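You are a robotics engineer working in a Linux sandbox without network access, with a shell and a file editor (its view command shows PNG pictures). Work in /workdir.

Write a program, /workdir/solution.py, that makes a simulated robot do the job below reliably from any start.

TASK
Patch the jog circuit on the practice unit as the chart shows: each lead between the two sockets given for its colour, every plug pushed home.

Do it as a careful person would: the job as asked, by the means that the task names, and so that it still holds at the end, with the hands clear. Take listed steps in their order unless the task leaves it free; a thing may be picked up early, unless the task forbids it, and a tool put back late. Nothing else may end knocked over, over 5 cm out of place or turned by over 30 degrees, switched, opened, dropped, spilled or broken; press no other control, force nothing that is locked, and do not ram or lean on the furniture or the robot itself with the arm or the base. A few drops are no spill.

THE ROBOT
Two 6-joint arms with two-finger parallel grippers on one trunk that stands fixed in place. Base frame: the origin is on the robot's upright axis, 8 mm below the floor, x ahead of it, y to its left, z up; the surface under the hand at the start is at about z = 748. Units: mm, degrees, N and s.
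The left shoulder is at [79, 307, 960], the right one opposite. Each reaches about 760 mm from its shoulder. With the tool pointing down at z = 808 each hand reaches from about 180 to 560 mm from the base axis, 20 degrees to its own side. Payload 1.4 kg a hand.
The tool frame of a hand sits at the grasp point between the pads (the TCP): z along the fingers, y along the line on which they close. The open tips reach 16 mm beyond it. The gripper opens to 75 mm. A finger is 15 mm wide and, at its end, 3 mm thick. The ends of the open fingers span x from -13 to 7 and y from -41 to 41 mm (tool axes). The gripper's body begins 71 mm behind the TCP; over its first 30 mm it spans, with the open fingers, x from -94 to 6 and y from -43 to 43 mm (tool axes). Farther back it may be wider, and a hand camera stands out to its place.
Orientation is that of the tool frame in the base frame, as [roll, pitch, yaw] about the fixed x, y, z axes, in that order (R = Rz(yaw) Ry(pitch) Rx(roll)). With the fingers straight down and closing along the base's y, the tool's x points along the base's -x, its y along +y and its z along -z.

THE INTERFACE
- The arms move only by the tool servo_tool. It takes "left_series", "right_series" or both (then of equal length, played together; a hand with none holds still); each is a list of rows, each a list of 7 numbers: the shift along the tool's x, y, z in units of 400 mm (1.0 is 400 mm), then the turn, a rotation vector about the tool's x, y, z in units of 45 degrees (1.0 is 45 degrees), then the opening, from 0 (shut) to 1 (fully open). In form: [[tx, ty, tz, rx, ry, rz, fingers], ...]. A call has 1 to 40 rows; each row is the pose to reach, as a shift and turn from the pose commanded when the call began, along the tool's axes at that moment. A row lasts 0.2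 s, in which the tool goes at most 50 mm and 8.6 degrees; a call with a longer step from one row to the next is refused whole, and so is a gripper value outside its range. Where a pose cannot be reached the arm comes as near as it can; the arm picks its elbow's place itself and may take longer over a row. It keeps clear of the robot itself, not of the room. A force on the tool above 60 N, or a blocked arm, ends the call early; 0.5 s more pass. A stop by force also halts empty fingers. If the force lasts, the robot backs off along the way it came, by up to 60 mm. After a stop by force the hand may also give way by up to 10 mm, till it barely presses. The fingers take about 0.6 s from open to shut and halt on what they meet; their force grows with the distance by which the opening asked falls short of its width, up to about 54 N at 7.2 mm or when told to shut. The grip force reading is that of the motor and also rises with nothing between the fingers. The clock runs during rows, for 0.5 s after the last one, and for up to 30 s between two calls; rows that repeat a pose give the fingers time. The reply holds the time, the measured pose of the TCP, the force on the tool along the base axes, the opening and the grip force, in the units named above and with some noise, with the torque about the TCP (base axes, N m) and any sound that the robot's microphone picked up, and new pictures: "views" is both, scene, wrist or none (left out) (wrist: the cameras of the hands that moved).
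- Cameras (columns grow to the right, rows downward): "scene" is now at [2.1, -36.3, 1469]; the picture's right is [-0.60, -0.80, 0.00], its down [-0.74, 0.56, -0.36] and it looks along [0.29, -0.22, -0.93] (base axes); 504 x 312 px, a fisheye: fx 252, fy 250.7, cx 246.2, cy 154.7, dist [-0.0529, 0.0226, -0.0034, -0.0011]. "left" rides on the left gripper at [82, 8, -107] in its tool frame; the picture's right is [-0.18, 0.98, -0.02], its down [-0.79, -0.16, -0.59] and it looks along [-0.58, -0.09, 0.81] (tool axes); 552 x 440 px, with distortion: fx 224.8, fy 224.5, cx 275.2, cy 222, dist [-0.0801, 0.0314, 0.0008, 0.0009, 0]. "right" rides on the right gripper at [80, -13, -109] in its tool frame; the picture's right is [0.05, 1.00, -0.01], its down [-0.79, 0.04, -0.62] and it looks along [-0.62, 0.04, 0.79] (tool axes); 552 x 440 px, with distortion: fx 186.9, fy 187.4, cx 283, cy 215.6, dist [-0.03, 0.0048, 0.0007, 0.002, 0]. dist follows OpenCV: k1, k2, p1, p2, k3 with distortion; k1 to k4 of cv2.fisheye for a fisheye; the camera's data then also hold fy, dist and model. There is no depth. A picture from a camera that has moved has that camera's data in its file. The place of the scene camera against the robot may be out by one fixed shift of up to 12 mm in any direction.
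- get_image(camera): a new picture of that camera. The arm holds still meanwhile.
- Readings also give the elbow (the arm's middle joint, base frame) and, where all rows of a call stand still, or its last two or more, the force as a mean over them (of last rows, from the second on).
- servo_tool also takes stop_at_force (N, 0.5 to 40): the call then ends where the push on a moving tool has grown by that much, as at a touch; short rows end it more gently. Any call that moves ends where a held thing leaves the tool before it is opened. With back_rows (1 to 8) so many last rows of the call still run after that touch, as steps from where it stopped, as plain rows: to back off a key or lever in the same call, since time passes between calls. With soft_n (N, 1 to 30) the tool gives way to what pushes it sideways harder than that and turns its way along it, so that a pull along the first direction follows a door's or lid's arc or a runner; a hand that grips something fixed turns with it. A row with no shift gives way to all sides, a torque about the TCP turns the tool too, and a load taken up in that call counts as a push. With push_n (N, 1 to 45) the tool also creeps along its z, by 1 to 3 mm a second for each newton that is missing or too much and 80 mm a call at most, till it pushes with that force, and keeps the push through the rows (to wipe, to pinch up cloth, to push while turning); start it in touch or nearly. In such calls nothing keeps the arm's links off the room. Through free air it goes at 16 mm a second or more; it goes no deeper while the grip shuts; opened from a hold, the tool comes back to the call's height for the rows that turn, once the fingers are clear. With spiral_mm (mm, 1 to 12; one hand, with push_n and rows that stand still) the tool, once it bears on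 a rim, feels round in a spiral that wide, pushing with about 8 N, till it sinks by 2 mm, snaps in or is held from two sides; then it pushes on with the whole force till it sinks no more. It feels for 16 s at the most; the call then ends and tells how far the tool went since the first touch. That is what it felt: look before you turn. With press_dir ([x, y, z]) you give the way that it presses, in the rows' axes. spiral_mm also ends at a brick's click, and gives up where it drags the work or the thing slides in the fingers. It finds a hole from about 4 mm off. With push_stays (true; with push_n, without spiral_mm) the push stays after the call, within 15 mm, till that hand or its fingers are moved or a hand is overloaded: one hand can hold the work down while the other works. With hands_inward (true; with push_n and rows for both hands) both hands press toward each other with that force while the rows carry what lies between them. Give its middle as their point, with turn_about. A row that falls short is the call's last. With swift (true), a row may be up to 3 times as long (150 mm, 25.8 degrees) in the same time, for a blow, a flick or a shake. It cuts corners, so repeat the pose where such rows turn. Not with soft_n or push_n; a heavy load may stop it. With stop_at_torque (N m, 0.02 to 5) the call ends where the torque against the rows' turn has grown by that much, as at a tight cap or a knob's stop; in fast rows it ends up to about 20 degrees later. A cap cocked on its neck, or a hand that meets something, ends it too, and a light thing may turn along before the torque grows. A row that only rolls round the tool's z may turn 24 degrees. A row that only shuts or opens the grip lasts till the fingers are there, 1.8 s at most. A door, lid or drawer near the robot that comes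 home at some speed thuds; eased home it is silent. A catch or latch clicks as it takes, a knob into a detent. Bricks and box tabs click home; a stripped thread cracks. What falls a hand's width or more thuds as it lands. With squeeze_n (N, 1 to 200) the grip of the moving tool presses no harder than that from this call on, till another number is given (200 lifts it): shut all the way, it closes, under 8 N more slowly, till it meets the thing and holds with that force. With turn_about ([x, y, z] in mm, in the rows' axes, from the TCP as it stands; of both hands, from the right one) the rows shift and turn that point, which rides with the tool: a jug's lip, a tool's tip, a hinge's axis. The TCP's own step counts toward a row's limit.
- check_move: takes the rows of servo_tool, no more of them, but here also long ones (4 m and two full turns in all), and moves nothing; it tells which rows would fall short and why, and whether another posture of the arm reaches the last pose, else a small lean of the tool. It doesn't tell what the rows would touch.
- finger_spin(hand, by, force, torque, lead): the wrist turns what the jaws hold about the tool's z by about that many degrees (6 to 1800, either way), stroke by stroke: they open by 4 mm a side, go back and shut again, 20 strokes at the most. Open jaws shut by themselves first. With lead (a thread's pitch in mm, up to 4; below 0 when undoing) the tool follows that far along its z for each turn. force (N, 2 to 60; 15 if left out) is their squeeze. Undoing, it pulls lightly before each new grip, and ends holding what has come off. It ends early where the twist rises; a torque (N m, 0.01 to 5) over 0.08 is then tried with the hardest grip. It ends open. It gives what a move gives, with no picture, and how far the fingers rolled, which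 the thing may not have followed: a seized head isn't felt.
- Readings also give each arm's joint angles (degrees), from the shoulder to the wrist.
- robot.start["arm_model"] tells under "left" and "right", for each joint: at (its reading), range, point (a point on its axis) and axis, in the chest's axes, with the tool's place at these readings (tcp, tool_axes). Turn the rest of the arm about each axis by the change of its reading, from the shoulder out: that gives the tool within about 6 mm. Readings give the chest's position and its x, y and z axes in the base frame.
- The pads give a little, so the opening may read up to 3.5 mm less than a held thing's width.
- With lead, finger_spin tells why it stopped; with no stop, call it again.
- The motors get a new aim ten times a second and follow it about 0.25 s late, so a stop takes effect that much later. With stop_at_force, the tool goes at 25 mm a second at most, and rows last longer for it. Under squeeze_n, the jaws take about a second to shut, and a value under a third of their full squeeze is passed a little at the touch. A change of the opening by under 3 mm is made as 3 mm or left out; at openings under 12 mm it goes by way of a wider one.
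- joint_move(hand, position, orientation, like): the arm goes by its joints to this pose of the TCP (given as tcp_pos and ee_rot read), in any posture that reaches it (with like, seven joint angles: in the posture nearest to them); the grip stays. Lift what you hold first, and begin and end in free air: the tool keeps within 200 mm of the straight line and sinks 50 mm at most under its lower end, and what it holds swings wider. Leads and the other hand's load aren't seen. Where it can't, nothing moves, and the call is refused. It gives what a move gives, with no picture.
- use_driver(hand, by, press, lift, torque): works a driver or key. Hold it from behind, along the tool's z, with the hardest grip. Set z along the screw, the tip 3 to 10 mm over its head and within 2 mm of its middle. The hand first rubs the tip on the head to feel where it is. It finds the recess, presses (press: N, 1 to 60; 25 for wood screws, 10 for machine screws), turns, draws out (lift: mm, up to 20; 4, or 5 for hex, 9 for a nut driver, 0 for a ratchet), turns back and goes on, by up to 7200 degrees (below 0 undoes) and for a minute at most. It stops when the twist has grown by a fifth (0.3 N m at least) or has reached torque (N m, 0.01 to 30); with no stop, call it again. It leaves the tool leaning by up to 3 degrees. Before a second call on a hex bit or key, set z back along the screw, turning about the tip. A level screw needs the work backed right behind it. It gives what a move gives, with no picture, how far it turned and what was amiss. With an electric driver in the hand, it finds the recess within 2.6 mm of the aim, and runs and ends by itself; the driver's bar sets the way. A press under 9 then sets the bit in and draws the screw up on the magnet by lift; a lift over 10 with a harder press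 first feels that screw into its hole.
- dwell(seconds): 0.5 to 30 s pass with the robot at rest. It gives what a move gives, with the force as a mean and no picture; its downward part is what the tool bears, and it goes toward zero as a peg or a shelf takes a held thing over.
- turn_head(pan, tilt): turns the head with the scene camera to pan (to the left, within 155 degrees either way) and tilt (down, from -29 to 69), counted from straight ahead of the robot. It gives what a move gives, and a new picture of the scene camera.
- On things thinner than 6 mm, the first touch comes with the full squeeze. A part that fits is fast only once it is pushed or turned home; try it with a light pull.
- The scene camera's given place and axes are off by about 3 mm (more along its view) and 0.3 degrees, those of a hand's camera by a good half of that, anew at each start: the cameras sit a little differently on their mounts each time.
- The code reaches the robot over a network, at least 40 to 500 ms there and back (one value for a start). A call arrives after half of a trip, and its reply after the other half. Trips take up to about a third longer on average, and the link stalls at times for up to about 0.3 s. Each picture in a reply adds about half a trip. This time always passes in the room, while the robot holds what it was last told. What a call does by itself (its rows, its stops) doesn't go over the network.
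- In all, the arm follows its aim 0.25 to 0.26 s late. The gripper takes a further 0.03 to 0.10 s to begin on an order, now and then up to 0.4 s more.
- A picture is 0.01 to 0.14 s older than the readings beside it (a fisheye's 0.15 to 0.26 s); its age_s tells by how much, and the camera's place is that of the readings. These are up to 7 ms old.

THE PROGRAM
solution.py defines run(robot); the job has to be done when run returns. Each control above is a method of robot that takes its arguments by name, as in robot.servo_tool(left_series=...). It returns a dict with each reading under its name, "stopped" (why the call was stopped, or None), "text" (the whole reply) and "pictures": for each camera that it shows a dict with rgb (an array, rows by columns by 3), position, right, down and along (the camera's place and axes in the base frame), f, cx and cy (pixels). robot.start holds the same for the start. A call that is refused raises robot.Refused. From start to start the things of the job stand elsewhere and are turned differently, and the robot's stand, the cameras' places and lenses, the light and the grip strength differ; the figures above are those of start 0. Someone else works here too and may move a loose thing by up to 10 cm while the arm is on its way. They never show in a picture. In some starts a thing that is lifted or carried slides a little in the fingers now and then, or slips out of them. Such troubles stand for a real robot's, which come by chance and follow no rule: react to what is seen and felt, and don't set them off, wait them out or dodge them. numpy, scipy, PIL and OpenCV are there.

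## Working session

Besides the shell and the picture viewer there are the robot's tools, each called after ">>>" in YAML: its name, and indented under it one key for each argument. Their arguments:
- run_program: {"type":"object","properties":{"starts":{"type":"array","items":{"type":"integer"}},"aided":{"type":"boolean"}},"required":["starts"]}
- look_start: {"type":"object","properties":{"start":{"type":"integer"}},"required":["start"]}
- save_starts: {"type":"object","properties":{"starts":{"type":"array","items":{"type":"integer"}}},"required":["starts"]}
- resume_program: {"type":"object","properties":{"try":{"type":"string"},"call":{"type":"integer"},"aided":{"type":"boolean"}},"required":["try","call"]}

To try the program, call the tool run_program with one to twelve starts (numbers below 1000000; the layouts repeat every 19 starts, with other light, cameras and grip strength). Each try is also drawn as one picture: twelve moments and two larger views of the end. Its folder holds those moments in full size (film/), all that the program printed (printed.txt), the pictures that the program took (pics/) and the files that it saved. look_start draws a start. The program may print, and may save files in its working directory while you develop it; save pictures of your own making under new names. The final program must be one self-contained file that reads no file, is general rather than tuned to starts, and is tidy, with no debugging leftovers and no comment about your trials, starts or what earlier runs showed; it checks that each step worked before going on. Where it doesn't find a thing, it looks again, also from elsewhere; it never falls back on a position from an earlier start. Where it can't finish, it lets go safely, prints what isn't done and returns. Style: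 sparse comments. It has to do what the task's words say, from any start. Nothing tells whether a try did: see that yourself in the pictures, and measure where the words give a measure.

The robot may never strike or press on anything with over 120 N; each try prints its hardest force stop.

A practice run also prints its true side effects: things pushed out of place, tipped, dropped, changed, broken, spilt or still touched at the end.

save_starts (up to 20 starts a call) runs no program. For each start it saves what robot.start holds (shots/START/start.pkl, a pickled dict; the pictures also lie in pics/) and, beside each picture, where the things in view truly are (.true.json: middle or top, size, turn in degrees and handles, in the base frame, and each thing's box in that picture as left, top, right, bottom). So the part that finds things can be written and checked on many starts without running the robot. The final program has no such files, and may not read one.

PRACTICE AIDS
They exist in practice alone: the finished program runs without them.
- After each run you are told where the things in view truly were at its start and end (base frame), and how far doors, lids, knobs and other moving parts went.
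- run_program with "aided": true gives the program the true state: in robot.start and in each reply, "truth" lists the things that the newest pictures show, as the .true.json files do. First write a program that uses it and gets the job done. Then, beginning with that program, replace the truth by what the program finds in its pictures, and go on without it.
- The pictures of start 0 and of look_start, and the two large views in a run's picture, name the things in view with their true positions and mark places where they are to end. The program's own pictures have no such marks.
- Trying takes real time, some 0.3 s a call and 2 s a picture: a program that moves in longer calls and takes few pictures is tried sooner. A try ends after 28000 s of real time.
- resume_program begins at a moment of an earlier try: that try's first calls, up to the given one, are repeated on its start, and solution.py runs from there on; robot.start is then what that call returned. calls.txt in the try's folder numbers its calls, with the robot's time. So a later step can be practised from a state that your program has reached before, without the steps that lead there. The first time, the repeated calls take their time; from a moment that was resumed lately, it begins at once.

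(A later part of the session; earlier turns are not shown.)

```bash
cd /workdir; cat src/60_job.py devtail.py; cat dl.sh sm.py mm.py ed.py
```

```text
class Job(Handler):
    def __init__(self, robot):
        super().__init__(robot)
        self.wiring, self.setbacks, self.in_doubt = {}, [], False
        self.loose = {colour: [] for colour in HUES}
        self.detours, self.hauls = dict.fromkeys(HUES, 0), dict.fromkeys(HUES, 0)

    def calibrate(self, arm):
        """Learns a hand's errors from its fingertips and the face; tells whether that worked."""
        fixes, tips = 0, False
        near = np.clip(unapply(self.unit, arm.base)[1], -90, 90)
        for y, distance, tilts, yaw in ((near, 250, (40, 30, 20), 0), (near / 2, 260, (15, 30), 0),
                                        (near + 50, 240, (30, 20), 35), (near - 50, 240, (30, 20), -35)):
            view = self.peek([-15, y, 30], distance, tilts, [arm], yaw, 30 if tips else 75)
            fixes += bool(view and view.anchored)
            if view and not tips:
                tips = self.sight_tips(arm, self.look(arm, self.grip(arm, 30, "wrist"), True), view)
                dbg('tips', tips, arm.errors[12:15])  # DEV
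        return fixes > 0

    def confirm_unit(self):
        """Makes sure of where the unit stands, if need be with the head."""
        for y in (0, 60, -60):
            view = self.peek([-15, y, 30], 260, (30, 20, 40), self.workers)
            if view and view.anchored:
                return
            for arm in self.arms.values():
                self.park(arm)
            self.find_unit(measured=True)
            self.unsettle()
        raise Trouble("the unit's face is not to be seen")

    def study_chart(self):
        for y, distance in ((0, 400), (90, 380), (-90, 380), (0, 470), (40, 340)):
            view = self.peek([260, y, 100], distance, (50, 42, 58), self.workers)
            found = view and read_chart(view)
            if found:
                self.wiring, row = found
                self.chart = self.unit @ row
                dbg('chart', self.wiring, pp(row))  # DEV
                return
        raise Trouble("the chart could not be read")

    def survey(self, colours):
        """Looks about until all plugs of these colours are accounted for."""
        known = [plug[:3, 3] for colour in colours for plug in self.loose[colour]]
        places = [(-40, 230), (-40, -230), (-90, 0), (40, 290), (40, -290), (-120, 150), (-120, -150)]
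        if known:
            middle = np.mean(known, 0)[:2]
            places = [middle, *sorted(places, key=lambda place: np.linalg.norm(place - middle))]
        found, wanted = {colour: [] for colour in colours}, dict.fromkeys(colours, 2)
        for x, y in places:
            view = self.peek([x, y, 0], 280, (5, 20, 35), self.workers)
            for colour in colours if view else []:
                for socket in set(self.wiring[colour]) - set(self.filled):
                    if self.standing_out(view, socket, colour, 0.76) is not None:
                        self.filled[socket], self.presses[socket] = colour, 1
                        self.unseated.add(socket)
                        dbg('NOTE census', socket)  # DEV
                        if self.bench is None: self.snapped.add(socket); self.judge(view, socket)  # DEV
                merged = []
                for plug, overlap in sorted(found[colour] + self.loose_plugs(view, colour), key=lambda fit: -fit[1]):
                    if all(apart(plug, other) > 22 for other, _ in merged):
                        merged.append((plug, overlap))
                found[colour], wanted[colour] = merged, 2 - list(self.filled.values()).count(colour)
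            if all(sum(overlap > 0.76 for _, overlap in found[colour]) >= wanted[colour] for colour in colours):
                break
        for colour in colours:
            real = [plug for plug, overlap in found[colour] if overlap > 0.76 or self.plausible(plug)]
            self.loose[colour] = real[:wanted[colour]]
            for plug, overlap in found[colour]: dbg('survey', colour, pp(plug), overlap, err(colour, plug))  # DEV

    def plausible(self, plug):
        on_bench = self.bench is None or self.inland(plug[:3, 3]) > -45
        return on_bench and all(apart(plug, phantom) > 30 for phantom in self.phantoms)

    def shadow(self, colour, margin=20):
        """The stretch of bench that a lead will hang over, and the other leads' plugs that lie there."""
        right, left = np.sort(SOCKETS[self.wiring[colour], 1] * self.scale) + [-margin, margin]
        return (right, left), [(other, plug) for other in HUES if other != colour
                               for plug in self.loose[other] if right < plug[1, 3] < left and plug[0, 3] < 0]

    def advance(self, colour, plugs, shunned=(0, 0)):
        """Plugs one of these plugs in or, where that is awkward or not wanted yet, lays it somewhere better."""
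        middle = np.mean([plug[1, 3] for plug in plugs])
        free = [socket for socket in self.wiring[colour] if socket not in self.filled]
        socket = min(free, key=lambda k: abs(SOCKETS[k, 1] - middle))
        pluggers = self.pluggers(socket)

        def leaving(plug):
            """A cost for the mate that stays behind near the face or the bench's edge."""
            return sum(0.8 * max(0, abs(mate[1, 3]) - 220) if mate[0, 0] < -0.6 or mate[0, 3] > 0 else
                       0.6 * max(0, mate[0, 3] + 75) + max(0, -110 - mate[0, 3])
                       for mate in self.loose[colour] if mate is not plug and not self.detours[colour])

        plans = []
        for plug in plugs if shunned == (0, 0) else []:
            cost, arm, grip = self.direct(plug, pluggers)
            plans.append((cost + leaving(plug), arm, grip, plug, None))
        toll = 45 + 15 * self.detours[colour]
        for plug in plugs if all(plan[0] > toll for plan in plans) else []:
            others = [other for lead in self.loose.values() for other in lead if other is not plug]
            cost, arm, grip, spot = self.detour(plug, self.spots(plug, others, shunned), socket, pluggers)
            plans.append((cost + leaving(plug) + toll, arm, grip, plug, spot))
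        cost, arm, grip, plug, spot = min(plans, key=lambda plan: plan[0])
        dbg('PLAN', colour, socket, [round(p[0]) if p[0] < 1e9 else None for p in plans], arm and arm.side, grip, pp(plug), spot is not None and pp(spot))  # DEV
        if cost > 230 + 100 * self.hauls[colour] and len(free) == 1 and plug[0, 3] < 0:
            return self.haul(colour, plug)
        if cost == np.inf:
            return self.haul(colour, plug)
        arm.mishaps.append(self.hover(plug, grip, 0))
        held = self.pick(arm, colour, plug, grip)
        arm.mishaps.pop()
        if spot is None:
            self.insert(arm, colour, held, socket)
            self.loose[colour] = [other for other in self.loose[colour] if other is not plug]
            self.detours[colour] = 0
        else:
            self.lay_down(arm, colour, held, spot)
            self.loose[colour] = [spot if other is plug else other for other in self.loose[colour]]
            self.detours[colour] += 1
        return None

    def haul(self, colour, plug=None):
        """Draws a lead's second plug by the cord from where it can't be taken or isn't seen."""
        seated = [socket for socket in self.wiring[colour] if socket in self.filled]
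        if not seated or self.hauls[colour] > 7:
            raise Trouble("no %s plug is to be had" % colour)
        y = SOCKETS[seated[0], 1] * self.scale
        if plug is None:
            reaches = (180, 300, 350, -70) if seated[0] in (0, 9) else (310, 350, -70)
            reach = -np.sign(y) * reaches[self.hauls[colour] % len(reaches)]
        else:
            reach = np.sign(y - plug[1, 3]) * (80 + 40 * self.hauls[colour])
        self.hauls[colour] += 1
        self.rake(seated[0], reach)
        self.loose[colour] = [frame([-105, y + reach / 2 - 130 * np.sign(reach) * (abs(reach) < 250), 0])]

    def open_leads(self):
        return [colour for colour, sockets in self.wiring.items() if not set(sockets) <= set(self.filled)]

    def next_plug(self):
        def burden(colour):
            begun = colour in self.filled.values()
            covered = np.mean([len(self.shadow(colour, margin)[1]) for margin in range(20, 101, 10)])
            return np.ptp(self.wiring[colour]) + 2 * covered - 99 * begun

        colour = min(self.open_leads(), key=burden)
        (right, left), covered = self.shadow(colour)
        clearing = covered and colour not in self.filled.values() and self.detours[covered[0][0]] < 3
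        moved = covered[0][0] if clearing else colour
        self.survey([moved])
        if not self.loose[moved]:
            return self.haul(moved)
        if not clearing:
            return self.advance(colour, self.loose[colour])
        plugs = [plug for other, plug in self.shadow(colour)[1] if other == moved]
        if plugs:
            self.advance(moved, plugs, (right - 45, left + 45))

    def inspect(self, sockets):
        """Looks at plugs in their sockets, forgets those that are gone, and gives how far the others stand out."""
        gaps = {}
        for socket in sorted(sockets):
            for tilts, yaw in (((15, 28, 5), 0), ((28, 15), 25), ((5, 15), -25)):
                if socket in gaps:
                    break
                view = self.peek(self.seat(socket)[:3, 3] - [0, 20, 0], 210, tilts, self.workers, yaw)
                seen = {k: self.judge(view, k) for k in (socket, socket + 1) if view and k in sockets}
                gaps.update({k: gap for k, gap in seen.items() if gap is not None})
            if socket not in gaps:
                dbg('NOTE gone', socket)  # DEV
                del self.filled[socket], self.presses[socket]
                self.unseated.discard(socket)
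                self.snapped.discard(socket)
        return gaps

    def prepare(self):
        for arm in self.arms.values():
            self.move(arm, *arm.between(arm.true(arm.read), self.home(arm)), speed=240)
            self.parked.add(arm.side)
        self.find_unit()
        nearest = sorted(self.arms.values(), key=lambda arm: np.linalg.norm(arm.base - self.unit[:3, 3]))
        self.workers = [arm for arm in nearest if self.calibrate(arm)]
        self.study_chart()
        self.survey(list(HUES))
        ground = [*corners([0, -UNIT_HALF, 0], [UNIT_DEPTH, UNIT_HALF, 0]) * self.scale,
                  *(plug[:3, 3] for lead in self.loose.values() for plug in lead)]
        if self.filled: ground += [[-110, 230, 0], [-100, -210, 0], [60, -300, 0], [60, 300, 0]]  # DEV
        self.bench = cv2.convexHull(apply(self.unit, ground)[:, :2].astype(np.float32))

    def step(self):
        """Does the next thing that is due; tells whether the job is then seen to be done."""
        if self.bench is None:
            self.prepare()
        if self.in_doubt:
            self.confirm_unit()
            self.in_doubt = False
        # Hard pushes wait until all plugs are in, unless the unit has to be held anyway.
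        due = [k for k in self.unseated if self.presses[k] < 2 + (self.shoved > 0) or not self.open_leads()]
        if due:
            socket = min(due, key=self.presses.get)
            gaps = self.inspect([socket])
            if socket in self.unseated:
                self.push_home(socket, gaps[socket])
                if socket in self.unseated and self.presses[socket] > 2:
                    raise Trouble("a %s plug doesn't go home" % self.filled[socket])
        elif self.open_leads():
            self.next_plug()
        else:
            self.inspect(list(self.filled))
            return not self.unseated and not self.open_leads()
        return False

    def attempt(self, action, *arguments):
        try:
            return action(*arguments)
        except Trouble as trouble:
            dbg('TROUBLE', trouble)  # DEV
            self.setbacks.append(str(trouble))
            self.in_doubt = True
            return None

    def run(self):
        done = False
        for _ in range(50):
            done = self.attempt(self.step)
            for arm in self.arms.values():
                self.attempt(self.let_go, arm)
            if len(self.setbacks) >= 6 or NOW[0] > 520: break  # DEV
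            if done or len(self.setbacks) >= 20:
                break
        for arm in self.arms.values():
            self.attempt(self.park, arm)
        self.head_view(yaw_of(self.state[:3]), 55)  # DEV
        print(sorted(self.snapped), len(self.setbacks))  # DEV
        if done:
            print("All eight plugs are home.")
        else:
            undone = {*self.open_leads(), *(self.filled[socket] for socket in self.unseated)} if self.wiring else HUES
            print("Not done: %s. Last trouble: %s." % (", ".join("the %s lead" % colour for colour in sorted(undone))
                                                     or "the last check", ["none", *self.setbacks][-1]))


def run(robot):
    Job(robot).run()


_run = run
def run(robot):
    import pickle, traceback
    for side in SIDES:
        if side not in robot.start['pictures']: robot.start['pictures'][side] = robot.get_image(camera=side)['pictures'][side]
    log = [('start', {}, robot.start)]
    states, step = {}, Job.step
    def stepping(self):
        if not states and 'STATE' in globals():
            d = pickle.loads(base64.b64decode(STATE))
            for k, a in d.pop('arms').items(): self.arms[k].__dict__.update(a)
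            d['workers'] = [self.arms[k] for k in d['workers']]
            self.__dict__.update(d)
        d = {k: v for k, v in self.__dict__.items() if k not in ('robot', 'face')}
        states[NOW[0]] = pickle.dumps(dict(d, arms={k: a.__dict__ for k, a in self.arms.items()}, workers=[a.side for a in self.workers]))
        if 'STEPS' in globals() and len(states) > STEPS: return True
        return step(self)
    Job.step = stepping
    class R:
        start = robot.start
        Refused = robot.Refused
        def __getattr__(self, name):
            def call(**kw):
                r = getattr(robot, name)(**kw)
                log.append((name, kw, r)); NOW[0] = len(log) - 1; NOW[1] = r.get('time', NOW[1]); NOW[2] = r.get('truth') or NOW[2]
                return r
            return call
    NOW[3] = open('dbg.txt', 'w')
    try:
        _run(R())
    except Exception:
        dbg(traceback.format_exc()); print("CRASH", traceback.format_exc().splitlines()[-1])
    finally:
        out = []; Job.step = step; pickle.dump(states, open('states.pkl', 'wb'))
        for n, kw, r in log:
            r = dict(r); r['pictures'] = {k: dict(p, rgb=cv2.imencode('.png', np.asarray(p['rgb']))[1]) for k, p in r.get('pictures', {}).items()}
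            out.append((n, kw, r))
        pickle.dump(out, open('log.pkl', 'wb'))
#!/bin/bash
# dl.sh run start a b [grep]
awk -v a=$3 -v b=$4 '{n=substr($1,2)+0} n>=a&&n<=b' runs/$(printf %03d $1)_start$2/dbg.txt | grep -E "${5:-.}" | sed -E 's/ +/ /g; s/\[ /[/g; s/ [0-9]+s\]/]/' | cut -c1-${6:-150} | head -${7:-40}
import sys,re,glob
def nums(s): return [float(x) for x in re.findall(r'-?\d+\.?\d*',s)]
def I(v): return ','.join('%d'%round(x) for x in v)
for arg in sys.argv[1:]:
  run,_,st=arg.partition('/')
  for d in sorted(glob.glob(f'runs/{int(run):03d}_start{st or "*"}')):
    print('\n==',d[5:],end='')
    for l in open(d+'/dbg.txt'):
        m=re.match(r'\[(\d+) (\d+)s\] (.*)',l)
        if not m: continue
        i,t,s=m.groups(); B=re.findall(r'\[([^\]]*)\]',s)
        if s.startswith('PLAN'):
            w=s.split(); g=re.search(r'\((.*?)\)',s); a=re.search(r'(left|right)',s)
            print('\n%s %s%s %s(%s) @%s%s'%(i,w[1][0],w[2],a and a.group(1)[0].upper(),g and g.group(1).replace(' ',''),I([nums(B[1])[k] for k in (0,1,3)]),' >'+I([nums(B[2])[k] for k in (0,1,3)]) if len(B)>2 else ''),end=' ')
        elif s.startswith('down'): print('d%.0f:%s'%(float(s.split()[1]),I(nums(B[1])[:2])),end=' ')
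        elif s.startswith('press'):
            w=s.split(); f=float(w[1])
            if f==0: print('|e'+(I(nums(B[-1])[:3]) if 'err [' in s else ''),end=' ')
            sn=re.search(r'\] True err',s)
            if sn or f in (11,19,27,33,37,41): print('%d:%.0f%s'%(f,float(w[2]),'*' if sn else ''),end=' ')
        elif s.startswith('seated'): print('seat%.1f'%nums(B[0])[0],end=' ')
        elif s.startswith('NOTE brace'): print('B'+I(nums(B[0]))+'/'+I(nums(B[1])),end=' ')
        elif s.startswith('NOTE lag'): print('l'+I(nums(B[0])),end=' ')
        elif s.startswith('NOTE settle'): print('<settle>',end=' ')
        elif s.startswith(('TROUBLE','ROUTE','NOTE')): print('<%s %s>'%(i,s[:70].replace('TROUBLE ','')),end=' ')
        elif s.startswith('SURPRISE'): print('S!',end=' ')
        elif s.startswith('REPLY') and s!="REPLY ['heard: snap']": print('<%s %s>'%(i,re.sub(r'stopped in row \d+ \(\w+ hand\): |the ','',s[8:])[:28]),end=' ')
print()
from lg import *
import sys
cols=int(sys.argv[1]); ims=[]
for a in sys.argv[2:]:
    if '/' in a: log=load(a); continue
    i=int(a)
    while not log[i][2]['pictures']: i-=1
    cam=list(log[i][2]['pictures'])[0]; im=pic(log,i,cam)['rgb']
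    if cam!='scene': im=im[::-1,::-1].copy()
    cv2.putText(im,f'{i} {cam[0]}',(5,25),0,0.9,(255,0,255),2); ims.append(im)
if cols>3: ims=[cv2.resize(i,None,fx=3/cols,fy=3/cols,interpolation=cv2.INTER_AREA) for i in ims]
save('/workdir/v/m.png',ims,cols)
def sub(f,a,b):
    import glob
    f=glob.glob(f'/workdir/src/{f}*')[0]
    s=open(f).read(); assert s.count(a)==1,(f,s.count(a),a); open(f,'w').write(s.replace(a,b))
def func(f,name,new):
    import glob,re
    f=glob.glob(f'/workdir/src/{f}*')[0]
    L=open(f).read().split('\n')
    I=[i for i,l in enumerate(L) if re.match(r'\s*(def|class) %s\b'%name,l)]; assert len(I)==1,(name,I)
    i=I[0]; ind=len(L[i])-len(L[i].lstrip()); j=i+1
    while j<len(L) and (not L[j].strip() or len(L[j])-len(L[j].lstrip())>ind): j+=1
    k=j
    while not L[k-1].strip(): k-=1
    L[i:(k if new.strip() else j)]=new.strip('\n').split('\n') if new.strip() else []
    open(f,'w').write('\n'.join(L))
```

```bash
cd /workdir; cat src/25_plug.py src/30_arm.py src/40_cell.py
```

```text
def outline_distance(outline, pixels):
    """Signed distance of pixels from the convex hull of some picture points."""
    hull = outline[cv2.convexHull(outline.astype(np.float32), returnPoints=False).ravel()]
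    edges = np.roll(hull, -1, 0) - hull
    normals = edges[:, ::-1] * [1, -1] / (np.linalg.norm(edges, axis=1, keepdims=True) + 1e-9)
    return (pixels @ normals.T - (hull * normals).sum(1)).max(1)


def soft_inside(distance, blur):
    return 1 / (1 + np.exp(np.clip(distance / blur, -30, 30)))


def fingertip_offset(view, backdrop, width, side):
    """How many pixels a fingertip lies from where it is expected, or None if it isn't seen cleanly."""
    wedge = np.array([[7, .3, 16], [7, 2.9, 16], [-8, .3, 16], [7, 7, -6], [-29, 0, -6], [-29, 7, -6]])
    outline = view.pixels(apply(view.tool, (wedge + [0, width / 2, 0]) * [1, side, 1]))
    guess = np.array([0, 0, 1.5, 50])
    for reach in (12, 8):
        cols, rows = np.meshgrid(np.arange(-reach, reach + 1), np.arange(3 - reach, reach + 1))
        pixels = np.c_[cols.ravel(), rows.ravel()] + (outline[:2].mean(0) + guess[:2]).round().astype(int)
        grey, behind = (picture.grey[pixels[:, 1], pixels[:, 0]] for picture in (view, backdrop))

        def misfit(x):
            return behind + (x[3] - behind) * soft_inside(outline_distance(outline + x[:2], pixels), x[2]) - grey

        fit = least_squares(misfit, guess, bounds=([-12, -12, 0.3, 0], [12, 12, 2, 120]), x_scale=[1, 1, 1, 10])
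        guess = fit.x
    dbg('tip', guess, 100 * fit.fun.std() / (behind.mean() - guess[3]))  # DEV
    return guess[:2] if fit.fun.std() < 0.12 * (behind.mean() - guess[3]) else None


def ring(x, radius):
    angles = np.linspace(0, 2 * np.pi, 16, endpoint=False)
    return np.c_[np.full(16, x), radius * np.cos(angles), radius * np.sin(angles)]


# Plug frame: origin in the middle of the barrel, x toward the pin.
BARREL = np.r_[ring(BARREL_HALF, BARREL_RADIUS), ring(-11, BARREL_RADIUS + 0.2), ring(-BARREL_HALF, 5.6)]
RELIEF = np.r_[ring(0, 4.5), ring(-BARREL_HALF, 4.0), ring(RELIEF_END, 2.3)]
CORD = np.r_[ring(0, 1.8), ring(RELIEF_END - 22, 1.8)]


def colour_maps(view, bench_colour):
    """For each lead colour, how much of it each pixel has beyond the bench's own colour."""
    relative = (view.rgb + 6) / (bench_colour + 6).astype(np.float32)
    hue, saturation, _ = np.moveaxis(cv2.cvtColor(cv2.GaussianBlur(relative, (0, 0), 0.7), cv2.COLOR_RGB2HSV), -1, 0)
    strength = np.ptp(relative, axis=-1) / np.sqrt(relative.max(-1) + 0.1)
    maps = {}
    for colour, centre in HUES.items():
        gate = np.clip(((34 if colour in ("red", "yellow") else 44) - abs(wrap(hue - centre))) / 10, 0, 1)
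        gain = {"green": 1.6, "blue": 1.1}.get(colour, 1.0)
        vivid = cv2.dilate(((gate > 0.5) & (saturation * gain ** 0.5 > 0.38)).astype(np.uint8), disc(2))
        maps[colour] = gain * strength * gate * np.maximum(vivid, np.clip((saturation - 0.15) / 0.25, 0, 1))
    return maps


class Outline:
    """Compares a plug pose with the coloured pixels around it in one picture."""

    def __init__(self, view, colour, plug, scale, margin=5.0):
        self.view, self.scale = view, scale
        solids = [apply(plug, part * scale) for part in (BARREL, RELIEF)]
        self.zoom = view.focal[0] / max(unapply(view.pose, plug[:3, 3])[2], 40)
        near = view.cover(solids, max(3, margin * self.zoom))
        rows, cols = np.nonzero(near & (view.open > 0) & (view.vivid < view.colours[colour] + 0.25))
        self.pixels = np.c_[cols, rows].astype(float)
        inside, = view.sample(solids[0][None], np.ones_like(view.grey))
        self.visible = len(rows) / max(near.sum(), 1) * inside.min()
        amount = view.colours[colour][rows, cols]
        level = max(np.percentile(amount, 85), 0.25) if len(rows) else 1
        level = np.clip(cv2.dilate(view.colours[colour], disc(3))[rows, cols], 0.45 * level, level)
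        self.seen = np.clip((amount / level - 0.15) / 0.7, 0, 1)

    def drawn(self, plug, blur=0.45):
        return soft_inside(np.min([outline_distance(self.view.pixels(apply(plug, part * self.scale)), self.pixels)
                                   for part in (BARREL, RELIEF, CORD)], 0), blur)

    def misfit(self, plug, blur=0.45):
        return self.drawn(plug, blur) - self.seen

    def overlap(self, plug):
        drawn = self.drawn(plug)
        return np.minimum(drawn, self.seen).sum() / max(np.maximum(drawn, self.seen).sum(), 1)


def moved_plug(plug, step):
    """The plug shifted along its own axes, then turned by a yaw and a pitch."""
    return plug @ frame(step[:3], heading(step[3], step[4]))


def fit_plug(views, colour, plug, scale, doubt):
    """Fits a plug to the pictures, each of its five freedoms held by its doubt; gives pose and overlap."""
    step, doubt = np.zeros(5), np.array(doubt, float)
    for margin, blur in ((7, 1.2), (4, 0.45)):
        outlines = [Outline(view, colour, moved_plug(plug, step), scale, margin) for view in views]
        outlines = [outline for outline in outlines if len(outline.seen) > 40]
        if not outlines:
            return plug, 0.0

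        def misfit(x):
            return np.concatenate([*(o.misfit(moved_plug(plug, x), blur) / 0.6 for o in outlines), x / doubt])

        step = least_squares(misfit, step, x_scale=[1, 1, 1, 3, 3], max_nfev=15, ftol=1e-4).x
    return moved_plug(plug, step), min(o.overlap(moved_plug(plug, step)) for o in outlines)


def plug_kernel(yaw, scale):
    x, y = np.meshgrid(np.arange(-48.0, 49, 2), np.arange(-48.0, 49, 2), indexing="ij")
    along, across, _ = np.moveaxis(np.stack([x, y, 0 * x], -1) @ heading(yaw) / scale, -1, 0)
    zones = [(1.0, (abs(along) < 16) & (abs(across) < 5.5)),
             (-0.9, (abs(along) < 26) & (abs(abs(across) - 17) < 4)),
             (-0.4, (abs(along - 36) < 6) & (abs(across) < 7)),
             (-0.3, (abs(along + 38) < 8) & (abs(abs(across) - 9) < 3)),
             (0.3, (abs(along + 33) < 9) & (abs(across) < 2.5))]
    return sum(weight * zone / zone.sum() for weight, zone in zones).astype(np.float32)


def find_plugs(view, colour, scale, low=(-260, -440), high=(210, 440), height=0):
    """The plugs of one colour that lie loose in an area, with how well each fits; the best first."""
    x, y = np.meshgrid(np.arange(low[0], high[0], 2.0), np.arange(low[1], high[1], 2.0), indexing="ij")
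    grid = np.stack([x, y, 0 * x + height + BARREL_RADIUS * scale], -1)
    amount, = view.sample(grid, np.clip(view.colours[colour] * view.loose / 0.25 - 0.4, 0, 1).astype(np.float32))
    blobs, _ = ndimage.label(cv2.morphologyEx((amount > 0.3).astype(np.uint8), cv2.MORPH_OPEN, disc(3)))
    cloth = cv2.dilate(((np.bincount(blobs.ravel())[blobs] > 650) & (blobs > 0)).astype(np.uint8), disc(5)) > 0
    yaws = np.arange(0, 360, 15)
    scores = np.array([cv2.filter2D(amount, -1, plug_kernel(yaw, scale)) for yaw in yaws])
    rays = view.pose[:3, 3] - grid
    steep = rays[..., 2] > 0.4 * np.linalg.norm(rays, axis=-1)
    best = scores.max(0) * (steep & ~cloth & ((x < 15) | (abs(y) > UNIT_HALF * scale - 15)))
    peaks = np.argwhere((best == ndimage.maximum_filter(best, 13)) & (best > 0.5))
    found = []
    for i, j in sorted(peaks, key=lambda peak: -best[tuple(peak)])[:5]:
        fits = [fit_plug([view], colour, frame(grid[i, j], heading(yaws[scores[:, i, j].argmax()] + flip)), scale,
                         [10, 10, 0.1, 20, 0.3]) for flip in (0, 180)]
        plug, overlap = max(fits, key=lambda fit: fit[1])
        overlap -= max(0, 0.85 - Outline(view, colour, plug, scale).visible) / 2
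        view.note = getattr(view, 'note', []) + [(plug, best[i, j], fits[0][1], fits[1][1], overlap)]  # DEV
        if overlap > 0.6 and all(apart(plug, other) > 11 for other, _ in found):
            found.append((plug, overlap))
    return sorted(found, key=lambda fit: -fit[1])


class Arm:
    """One arm's kinematics, and how its true pose differs from its readings."""
    JOINTS = [0, 1, 3, 4, 5, 6]
    # Joint offsets, sag per N m, shift and turn of the camera on its bracket, and a shift of the whole arm.
    DOUBT = np.array([.7, .9, .9, 3.5, 2.5, 3.5, .001, .12, .12, .8, .9, .001, 2, 2, 2.5, .2, .2, .2, 12, 8, 6])
    STIFFNESS = np.array([200, 200, 200, 15, 15, 10])

    def __init__(self, side, start):
        self.side = side
        model = start["arm_model"][side]
        chest = frame(start["chest position"], np.array(start["chest axes"], float).T)
        self.rest = np.array(model["at"])[self.JOINTS]
        self.range = np.array(model["range"])[self.JOINTS]
        self.points = apply(chest, np.array(model["point"])[self.JOINTS])
        axes = np.array(model["axis"])[self.JOINTS] @ chest[:3, :3].T
        self.axes = axes / np.linalg.norm(axes, axis=1, keepdims=True)
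        self.tool = chest @ frame(model["tcp"], Rotation.from_matrix(np.array(model["tool_axes"]).T).as_matrix())
        tool, p, axes = self.chain([0, 0, 90, 0, 90, 0])
        wrist = np.r_[p[4, :2], p[5, 2]]
        self.base = np.r_[p[0, :2], p[1, 2]]
        self.wrist = unapply(tool, wrist)
        self.links = [np.linalg.norm(b - a) for a, b in zip([self.base, *p[1:4]], [*p[1:4], wrist])]
        self.crank = np.arctan2(p[3, 2] - p[2, 2], p[3, 0] - p[2, 0])
        self.signs = np.sign([axes[0, 2], axes[4, 2], axes[5, 0]])
        self.errors, self.site = np.zeros(len(self.DOUBT)), np.eye(4)
        self.take_readings(start)
        self.command, self.adrift = self.read, False
        self.opening, self.origin, self.mishaps = 30, None, []
        self.bracket = np.linalg.inv(self.read) @ View(start["pictures"][side]).pose

    def take_readings(self, reply):
        rotation = Rotation.from_euler("xyz", reply[self.side + "_ee_rot"], degrees=True).as_matrix()
        self.read = frame(reply[self.side + "_tcp_pos"], rotation)
        self.width, self.angles = reply[self.side + "_grip_width"], reply[self.side + "_joint angles"]
        self.force = np.array(reply.get(self.side + "_mean force", reply[self.side + "_contact_force"]), float)

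    def chain(self, angles):
        """The tool frame, and a point on and the direction of each joint's axis."""
        T, points, axes = np.eye(4), [], []
        for point, axis, angle in zip(self.points, self.axes, np.asarray(angles) - self.rest):
            points.append(apply(T, point))
            axes.append(T[:3, :3] @ axis)
            R = turn(axis * angle)
            T = T @ frame(point - R @ point, R)
        return T @ self.tool, np.array(points), np.array(axes)

    def solve(self, T):
        offset, upper, fore, hand = self.links
        wrist = apply(T, self.wrist) - self.base
        swing = np.arctan2(wrist[1], wrist[0])
        x, _, z = (turn([0, 0, -np.degrees(swing)]) @ T[:3, :3]).T
        dip = np.arctan2(-z[2], z[0])
        out = np.hypot(wrist[0], wrist[1]) - offset - hand * np.cos(dip)
        high = wrist[2] + hand * np.sin(dip)
        bend = np.arccos(np.clip((out ** 2 + high ** 2 - upper ** 2 - fore ** 2) / (2 * upper * fore), -1, 1))
        lean = np.arctan2(out, high) - np.arctan2(fore * np.sin(bend), upper + fore * np.cos(bend))
        elbow = bend + self.crank
        unrolled = -np.array([np.sin(dip), 0, np.cos(dip)])
        roll = np.arctan2(np.linalg.det([unrolled, x, z]), unrolled @ x)
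        return np.degrees([self.signs[0] * swing, lean, elbow, dip - lean - elbow + np.pi / 2,
                           np.pi / 2 + self.signs[1] * np.arcsin(np.clip(z[1], -1, 1)), self.signs[2] * roll])

    def joints(self, T):
        angles = self.solve(shifted(self.site @ T, -self.errors[18:]))
        return angles - self.slack(angles, self.errors)

    def leeway(self, T):
        """How many degrees the tightest joint has left at this pose."""
        angles = self.joints(T)
        return min((angles - self.range[:, 0]).min(), (self.range[:, 1] - angles).min(), (angles[2] - 30) / 1.5)

    def misgivings(self, T):
        """How often something has gone wrong at about this pose."""
        return sum(apart(T, bad) < 25 and np.trace(T[:3, :3].T @ bad[:3, :3]) > 2.9 for bad in self.mishaps)

    def slack(self, angles, errors):
        tool, p, axes = self.chain(angles)
        centres = np.array([p[1], (p[1] + p[2]) / 2, (p[2] + p[3]) / 2, (p[3] + p[4]) / 2, p[5],
                            apply(tool, [-40, 0, -70])])
        weights = np.array([0, 14, 10, 4.5, 4, 7]) / 1000
        levers = np.array([weights[i:] @ (centres[i:] - p[i]) for i in range(6)])
        return errors[:6] + errors[6:12] * (levers[:, 0] * axes[:, 1] - levers[:, 1] * axes[:, 0])

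    def corrected(self, read, errors):
        angles = self.solve(read)
        bent = self.chain(angles + self.slack(angles, errors))[0]
        return shifted(read @ np.linalg.inv(self.chain(angles)[0]) @ bent, errors[18:])

    def true(self, read):
        """Where the hand is, in the unit's frame, at a given reading."""
        return np.linalg.inv(self.site) @ self.corrected(read, self.errors)

    def reading_for(self, T):
        read = self.site @ T
        for _ in range(3):
            read = read @ np.linalg.inv(self.true(read)) @ T
        return read

    def loaded(self, read, point, force):
        """The command under which the soft joints stay at a pose while a point of the tool exerts a force."""
        angles = self.solve(read)
        tool, p, axes = self.chain(angles)
        torques = (axes * np.cross(apply(tool, point) - p, force)).sum(1) / 1000
        return read @ np.linalg.inv(tool) @ self.chain(angles + np.degrees(torques / self.STIFFNESS))[0]

    def between(self, A, B):
        """Poses from A to B: the hand goes straight and turns the way its joints can."""
        a, b = self.solve(self.site @ A), self.solve(self.site @ B)
        count = int(max(np.linalg.norm((B - A)[:3, 3]) / 25, abs(b - a).max() / 7)) + 1
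        poses = [frame((A + (B - A) * part)[:3, 3], self.site[:3, :3].T @ self.chain(a + (b - a) * part)[0][:3, :3])
                 for part in np.arange(1, count) / count]
        return [*poses, B]

    def balls(self, T, opening):
        """Balls that stand for forearm, wrist, camera and hand, and where the readings then put the base."""
        tool, p, _ = self.chain(self.joints(T))
        base = T @ np.linalg.inv(tool)
        p, camera = apply(base, p), apply(self.bracket, [0, 0, -3])
        hand = np.r_[np.linspace([-44, 0, -105], self.wrist, 3), np.linspace(camera, [10, 0, -105], 4), HAND_SKIN,
                     FINGER_SKIN + [0, opening / 2, 0], (FINGER_SKIN + [0, opening / 2, 0]) * [1, -1, 1]]
        motor = p[4] + 0.8 * (p[4] - apply(T, self.wrist))
        centres = np.r_[np.linspace(p[2], p[3], 5), [motor], apply(T, hand)]
        return centres, np.pad([45, 38, 38, 38, 45, 40, 36, 36, 42, 14, 6, 6, 6], (0, len(centres) - 13)), base

    def mount(self, errors):
        return frame(self.bracket[:3, 3] + errors[12:15], turn(errors[15:18]) @ self.bracket[:3, :3])

    def place(self, view, camera=None):
        """Sets where a view and its hand were: as given, or else by the readings."""
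        view.pose = self.true(view.read) @ self.mount(self.errors) if camera is None else camera
        view.tool = view.pose @ np.linalg.inv(self.mount(self.errors))


class Cell:
    """Keeps the unit's place and the arms' errors up to date; poses are in the unit's frame."""
    # The unit's x, y, z, yaw and scale, as far as the head's picture tells them.
    UNIT_DOUBT = np.array([20, 20, 14, 2.5, 0.035])

    def __init__(self, robot):
        self.robot = robot
        self.face = Face()
        self.arms = {side: Arm(side, robot.start) for side in SIDES}
        self.slots = {side: 5 + k * len(Arm.DOUBT) + np.arange(len(Arm.DOUBT)) for k, side in enumerate(SIDES)}
        self.believe(np.r_[0, 0, 742, 0, 1, np.zeros(2 * len(Arm.DOUBT))])
        self.doubt = np.diag(np.r_[self.UNIT_DOUBT, Arm.DOUBT, Arm.DOUBT] ** 2)
        self.bench_colour = {}
        self.filled, self.presses, self.unseated, self.snapped = {}, {}, set(), set()

    def believe(self, state):
        self.state, self.scale, self.unit = state, state[4], frame(state[:3], heading(state[3]))
        for side, slots in self.slots.items():
            self.arms[side].errors, self.arms[side].site = state[slots], self.unit

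    def unsettle(self, pushed=0):
        """Allows for the unit having been shifted, by about so much away from the robot."""
        self.believe(np.r_[apply(self.unit, [pushed, 0, 0]), self.state[3:]])
        self.doubt[[0, 1, 3], [0, 1, 3]] += [400, 400, 25]

    def seat(self, socket):
        """The pose of a plug that is home in this socket."""
        return frame((SOCKETS[socket] - [BARREL_HALF, 0, 0]) * self.scale)

    def linearise(self, arm, misfit, state):
        base = misfit(state)
        slope = np.zeros((len(base), len(state)))
        for i in [*range(5), *self.slots[arm.side]]:
            slope[:, i] = (misfit(state + 1e-3 * (np.arange(len(state)) == i)) - base) / 1e-3
        return base, slope

    def learn(self, arm, misfit, noise, limit):
        """An iterated Kalman step toward misfit(state) = 0, unless that is more surprising than the limit."""
        state = self.state
        for _ in range(2):
            base, slope = self.linearise(arm, misfit, state)
            base = base + slope @ (self.state - state)
            weight = np.linalg.inv(slope @ self.doubt @ slope.T + noise)
            gain = self.doubt @ slope.T @ weight
            state = self.state - gain @ base
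        self.last_surprise = (base, base @ weight @ base)  # DEV
        if base @ weight @ base > limit:
            return False
        keep = np.eye(len(state)) - gain @ slope
        self.doubt = keep @ self.doubt @ keep.T + gain @ noise @ gain.T
        self.believe(state)
        return True

    def sight_tips(self, arm, view, backdrop):
        """Learns how the camera sits from the fingertips, against a picture in which they stood elsewhere."""
        offsets = [fingertip_offset(view, backdrop, arm.width, side) for side in (-1, 1)]
        if any(offset is None for offset in offsets):
            return False
        tips = np.array([[7, side * (arm.width / 2 + 1.5), 14] for side in (-1, 1)])
        seen = view.pixels(apply(view.tool, tips)) + offsets

        def misfit(state):
            return (view.lens(unapply(arm.mount(state[self.slots[arm.side]]), tips)) - seen).ravel()

        return self.learn(arm, misfit, np.eye(4) * 0.4 ** 2, 40)

    def sight_face(self, arm, view, strained):
        """The camera's pose as the face shows it, or None; a free arm's errors are learnt from it."""
        def camera(state):
            errors, unit = state[self.slots[arm.side]], frame(state[:3], heading(state[3]))
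            T = np.linalg.inv(unit) @ arm.corrected(view.read, errors) @ arm.mount(errors)
            return frame(T[:3, 3] / state[4], T[:3, :3])

        expected = camera(self.state)
        shown, = view.sample(SOCKETS[None] * self.scale, view.clear)
        if expected[0, 3] > -50 or shown.sum() < 2:
            return None
        _, slope = self.linearise(arm, lambda state: difference(expected, camera(state)), self.state)
        spread = slope @ self.doubt @ slope.T
        found = self.face.locate(view, expected, 6, 0.5) if np.trace(spread) < 25 else None
        found = found or self.face.hunt(view, expected, spread + np.diag([32, 32, 32, 2, 2, 2]))
        if found is None:
            dbg('face none', expected[:3, 3])  # DEV
            return None
        seen, noise = found
        play = np.diag([0.7, 0.7, 0.7, 0.25, 0.25, 0.25]) ** 2

        def misfit(state):
            return difference(seen, camera(state))

        if not strained and not self.learn(arm, misfit, noise + play, 45):
            dbg('SURPRISE', *self.last_surprise, self.face.last)  # DEV
            if np.trace(noise[:3, :3]) > 9:
                return None
            self.unsettle()
            self.learn(arm, misfit, noise + 4 * play, np.inf)
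        if not strained: dbg('face', arm.side, self.face.last[:2], *self.last_surprise, self.state[:4], 1000 * self.scale)  # DEV
        seen = seen @ nudge(noise @ np.linalg.inv(noise + (25 if strained else 4) * play) @ misfit(self.state))
        return frame(seen[:3, 3] * self.scale, seen[:3, :3])

    def look(self, arm, reply=None, strained=False):
        """A picture from a hand, placed as exactly as what it shows allows."""
        if reply is None or arm.side not in reply["pictures"]:
            reply = self.robot.get_image(camera=arm.side)
        view = View(reply["pictures"][arm.side])
        view.read = view.pose @ np.linalg.inv(arm.bracket)
        arm.place(view)
        hand = [apply(view.tool, part) for part in (*finger_parts(arm.width), corners([-98, -45, -95], [4, 45, -56]))]
        view.open = view.clear * ~view.cover(hand)
        view.clear = view.clear * ~view.cover(hand, 2)
        self.tint(view, arm.side)
        view.clear[cv2.dilate(view.vivid, disc(1)) > 0.3] = 0
        seen = self.sight_face(arm, view, strained)
        view.anchored = seen is not None
        arm.place(view, seen)
        return view

    def tint(self, view, camera):
        x, y = np.meshgrid(np.arange(-110.0, -15, 4), np.arange(-220.0, 220, 4))
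        rgb, clear = view.sample(np.stack([x, y, 0 * x], -1), view.rgb, view.clear)
        if clear.mean() > 0.25:
            self.bench_colour[camera] = np.median(rgb[clear > 0], 0)
        view.colours = colour_maps(view, self.bench_colour.get(camera, np.percentile(view.rgb, 75, axis=(0, 1))))
        view.vivid = np.max(list(view.colours.values()), 0)

    def loose_plugs(self, view, colour, **where):
        fixed = [apply(self.seat(socket), np.r_[BARREL, RELIEF] * self.scale)
                 for socket in self.filled if self.filled[socket] == colour]
        body = [corners([6, y, 6], [UNIT_DEPTH, y + 50, UNIT_HEIGHT - 4]) * self.scale for y in range(-200, 200, 50)]
        view.loose = view.open * ~view.cover([corners(*CONTROLS) * self.scale, *body, *fixed], 3)
        return find_plugs(view, colour, self.scale, **where)
```

```bash
cd /workdir; python3 sm.py 19 | cut -c1-260; python3 mm.py 3 19/0 43 46 52 84 100 112; ls runs/019_start0 runs/019_start0/film | head -40
```

```text
== 019_start0<29 NOTE census 0> seat-0.1 <29 NOTE census 6> seat0.2 <29 NOTE census 7> seat0.5 <29 NOTE census 1> seat0.4 <29 NOTE census 3> seat0.3 <31 NOTE census 8> seat0.3 <31 NOTE census 9> seat1.9 
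44 g9 R('rake',180,65) @-80,-200,-90 l-2,0,1 l17,-42,-2 
57 g2 R(31,0,0,0) @44,-371,-13 d-1:-23,-8 d-1:-18,-6 d-0:1,-1 <72 the green plug is not in the fingers> 
84 g9 R('rake',300,92) @-80,-200,-60 l-2,0,1 l16,-22,2 l11,-29,1 l5,-32,1 
98 g9 R('rake',350,88) @-100,-200,90 l-2,-1,1 l0,-16,3 l-4,-15,3 l-4,-15,3 l0,-14,2 l-7,-16,2 l-7,-16,2 l-7,-13,2 l-6,-10,2 
117 g9 R('rake',-70,59) @-100,-156,-90 l-3,0,1 l-1,15,3 l-5,16,3 
131 g9 R('rake',180,80) @-100,-200,90 l-2,-2,2 l0,-16,3 l-3,-16,3 l-6,-15,3 l-5,-19,3 l-6,-16,3 
147 g9 R('rake',300,93) @-100,-200,90 l-2,-1,1 l-1,-13,3 l-4,-14,3 l-6,-16,3 l-7,-16,3 l-8,-16,3 l-8,-18,2 l-8,-16,2 
165 g9 R('rake',350,88) @-100,-200,90 l-2,-1,1 l-1,-13,3 l-4,-15,3 l-7,-19,3 l-6,-16,3 l-7,-16,2 l-7,-15,2 l-6,-13,2 l-6,-12,2 
184 g9 R('rake',-70,59) @-100,-156,-90 l-2,0,1 l0,13,2 l-4,17,3 <198 no green plug is to be had> <206 no green plug is to be had> <214 no green plug is to be had> <222 no green plug is to be had> <230 no green plug is to be had> 
runs/019_start0:
calls.txt
dbg.txt
film
film.png
log.pkl
pics
printed.txt
solution.py
states.pkl

runs/019_start0/film:
00_518s.png
01_530s.png
02_533s.png
03_538s.png
04_541s.png
05_574s.png
06_680s.png
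07_799s.png
08_936s.png
09_1094s.png
10_1283s.png
11_1293s.png
```

View /workdir/v/m.png

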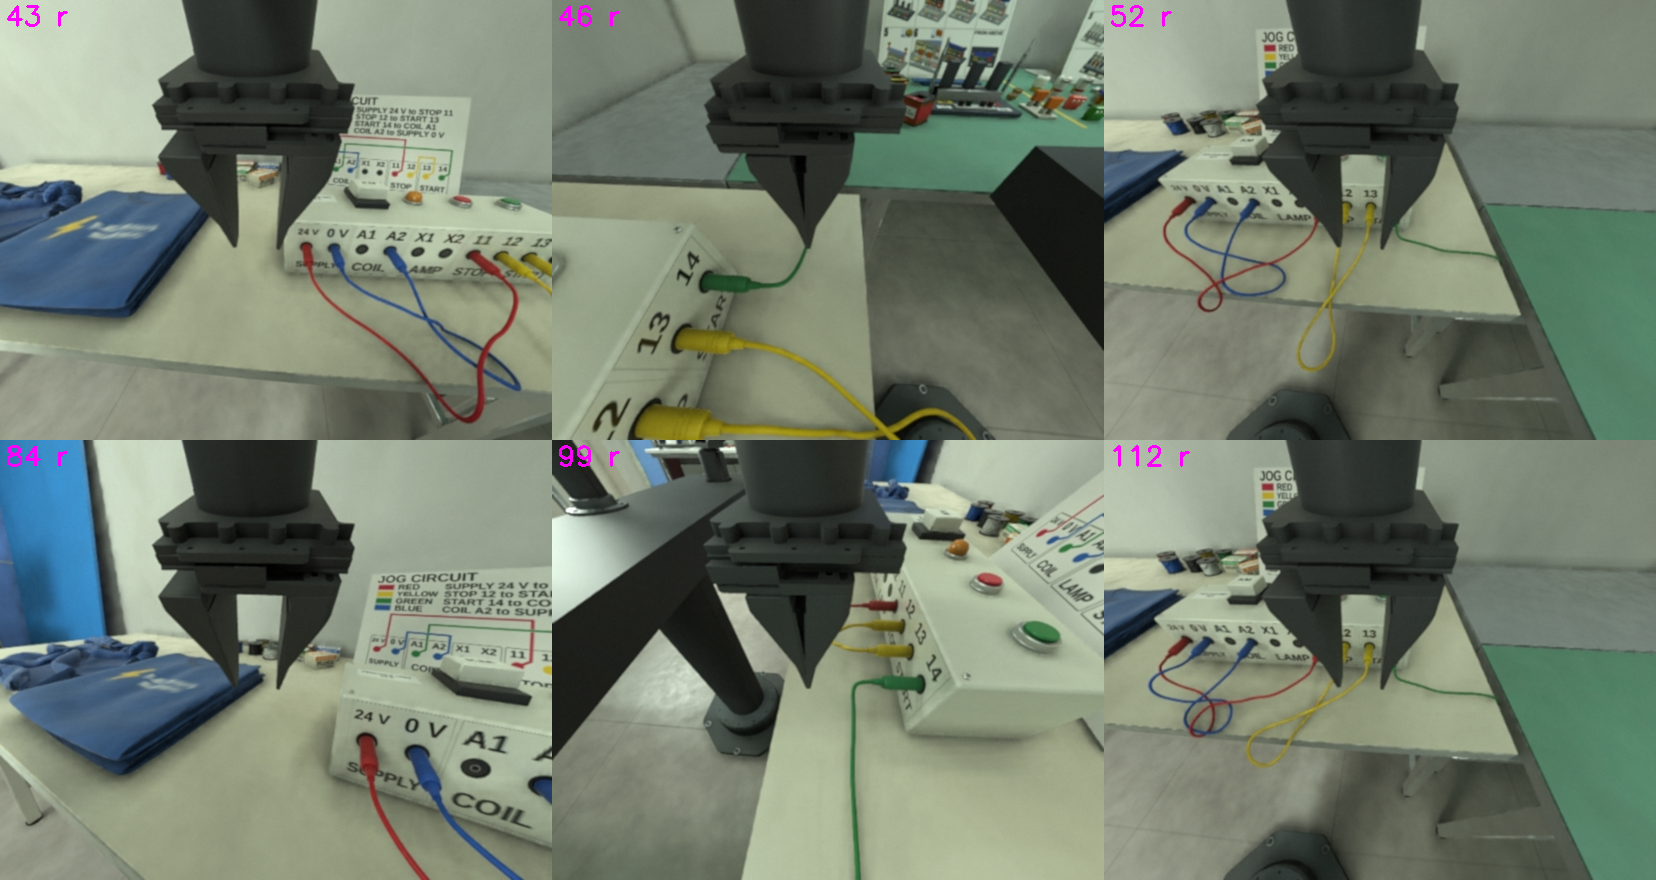

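```bash
cd /workdir; ./dl.sh 19 0 50 72 "survey|near|fit" 150 12; cat lg.py; python3 mm.py 3 19/0 57 59 60
```

```text
[57] survey green [43.8 -371.4 6.3 -13.2 0.2] 0.69 err -
[58] near [43.8 -371.4 6.3 -13.2 0.2] err - []
[59] fit [28.4 -374.8 6.3 -11.5 0.2] err - 0.66 1.0
[63] fit [18.5 -372.7 5.1 -3.5 0.2] err - 0.77 0.95
[64] fit [2.4 -377.8 5. -11.1 0.2] err - 0.62 1.0
[67] fit [0.3 -376.5 5.5 -3.9 0.2] err - 0.72 0.93
[68] fit [-18.9 -380. 5.4 -17.1 0.2] err [-3 -203 -49 -17 0] 0.6 1.0
[71] fit [-23.1 -377.8 5.8 -9. 0.2] err [-7 -200 -48 -9 0] 0.66 0.96
import pickle,cv2,glob,numpy as np
def load(run):
    run,_,st=str(run).partition('/')
    d=glob.glob(f'/workdir/runs/{int(run):03d}_start{st or "*"}')[0]
    log=pickle.load(open(d+'/log.pkl','rb'))
    return log
def pic(log,i,cam=None):
    p=log[i][2]['pictures']; p=p[cam] if cam else list(p.values())[0]
    return dict(p,rgb=cv2.imdecode(p['rgb'],cv2.IMREAD_COLOR))
def reply(log,i):
    r=dict(log[i][2]); r['pictures']={k:pic(log,i,k) for k in r['pictures']}; return r
def things(log,name,upto=None):
    d={}
    for n,kw,r in log[:upto]:
        for t in r.get('truth') or []:
            if t['name']==name: d[tuple(t['centre'])]=t
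    return list(d.values())
def save(name,ims,cols):
    h=max(i.shape[0] for i in ims); w=max(i.shape[1] for i in ims)
    rows=(len(ims)+cols-1)//cols
    out=np.zeros((h*rows,w*cols,3),np.uint8)
    for k,i in enumerate(ims):
        i=np.clip(i,0,255).astype(np.uint8)
        if i.ndim==2: i=np.dstack([i]*3)
        out[k//cols*h:k//cols*h+i.shape[0],k%cols*w:k%cols*w+i.shape[1]]=i
    cv2.imwrite(name,out[...,::-1])
if __name__=='__main__':
    import sys
    log=load(sys.argv[1]); ims=[]; ids=[]
    for a in sys.argv[3:]:
        if '-' in a: ids+=range(int(a.split('-')[0]),int(a.split('-')[1])+1)
        else: ids.append(int(a))
    for i in ids:
        if i>=len(log): break
        for cam in log[i][2]['pictures']:
            im=pic(log,i,cam)['rgb']
            if cam!='scene': im=im[::-1,::-1].copy()
            cv2.putText(im,f'{i} {cam}',(5,20),0,0.7,(255,0,255),2); ims.append(im)
    cols=int(sys.argv[2])
    if cols>3: ims=[cv2.resize(i,None,fx=3/cols,fy=3/cols,interpolation=cv2.INTER_AREA) for i in ims]
    save('/workdir/v/m.png',ims,cols)
```

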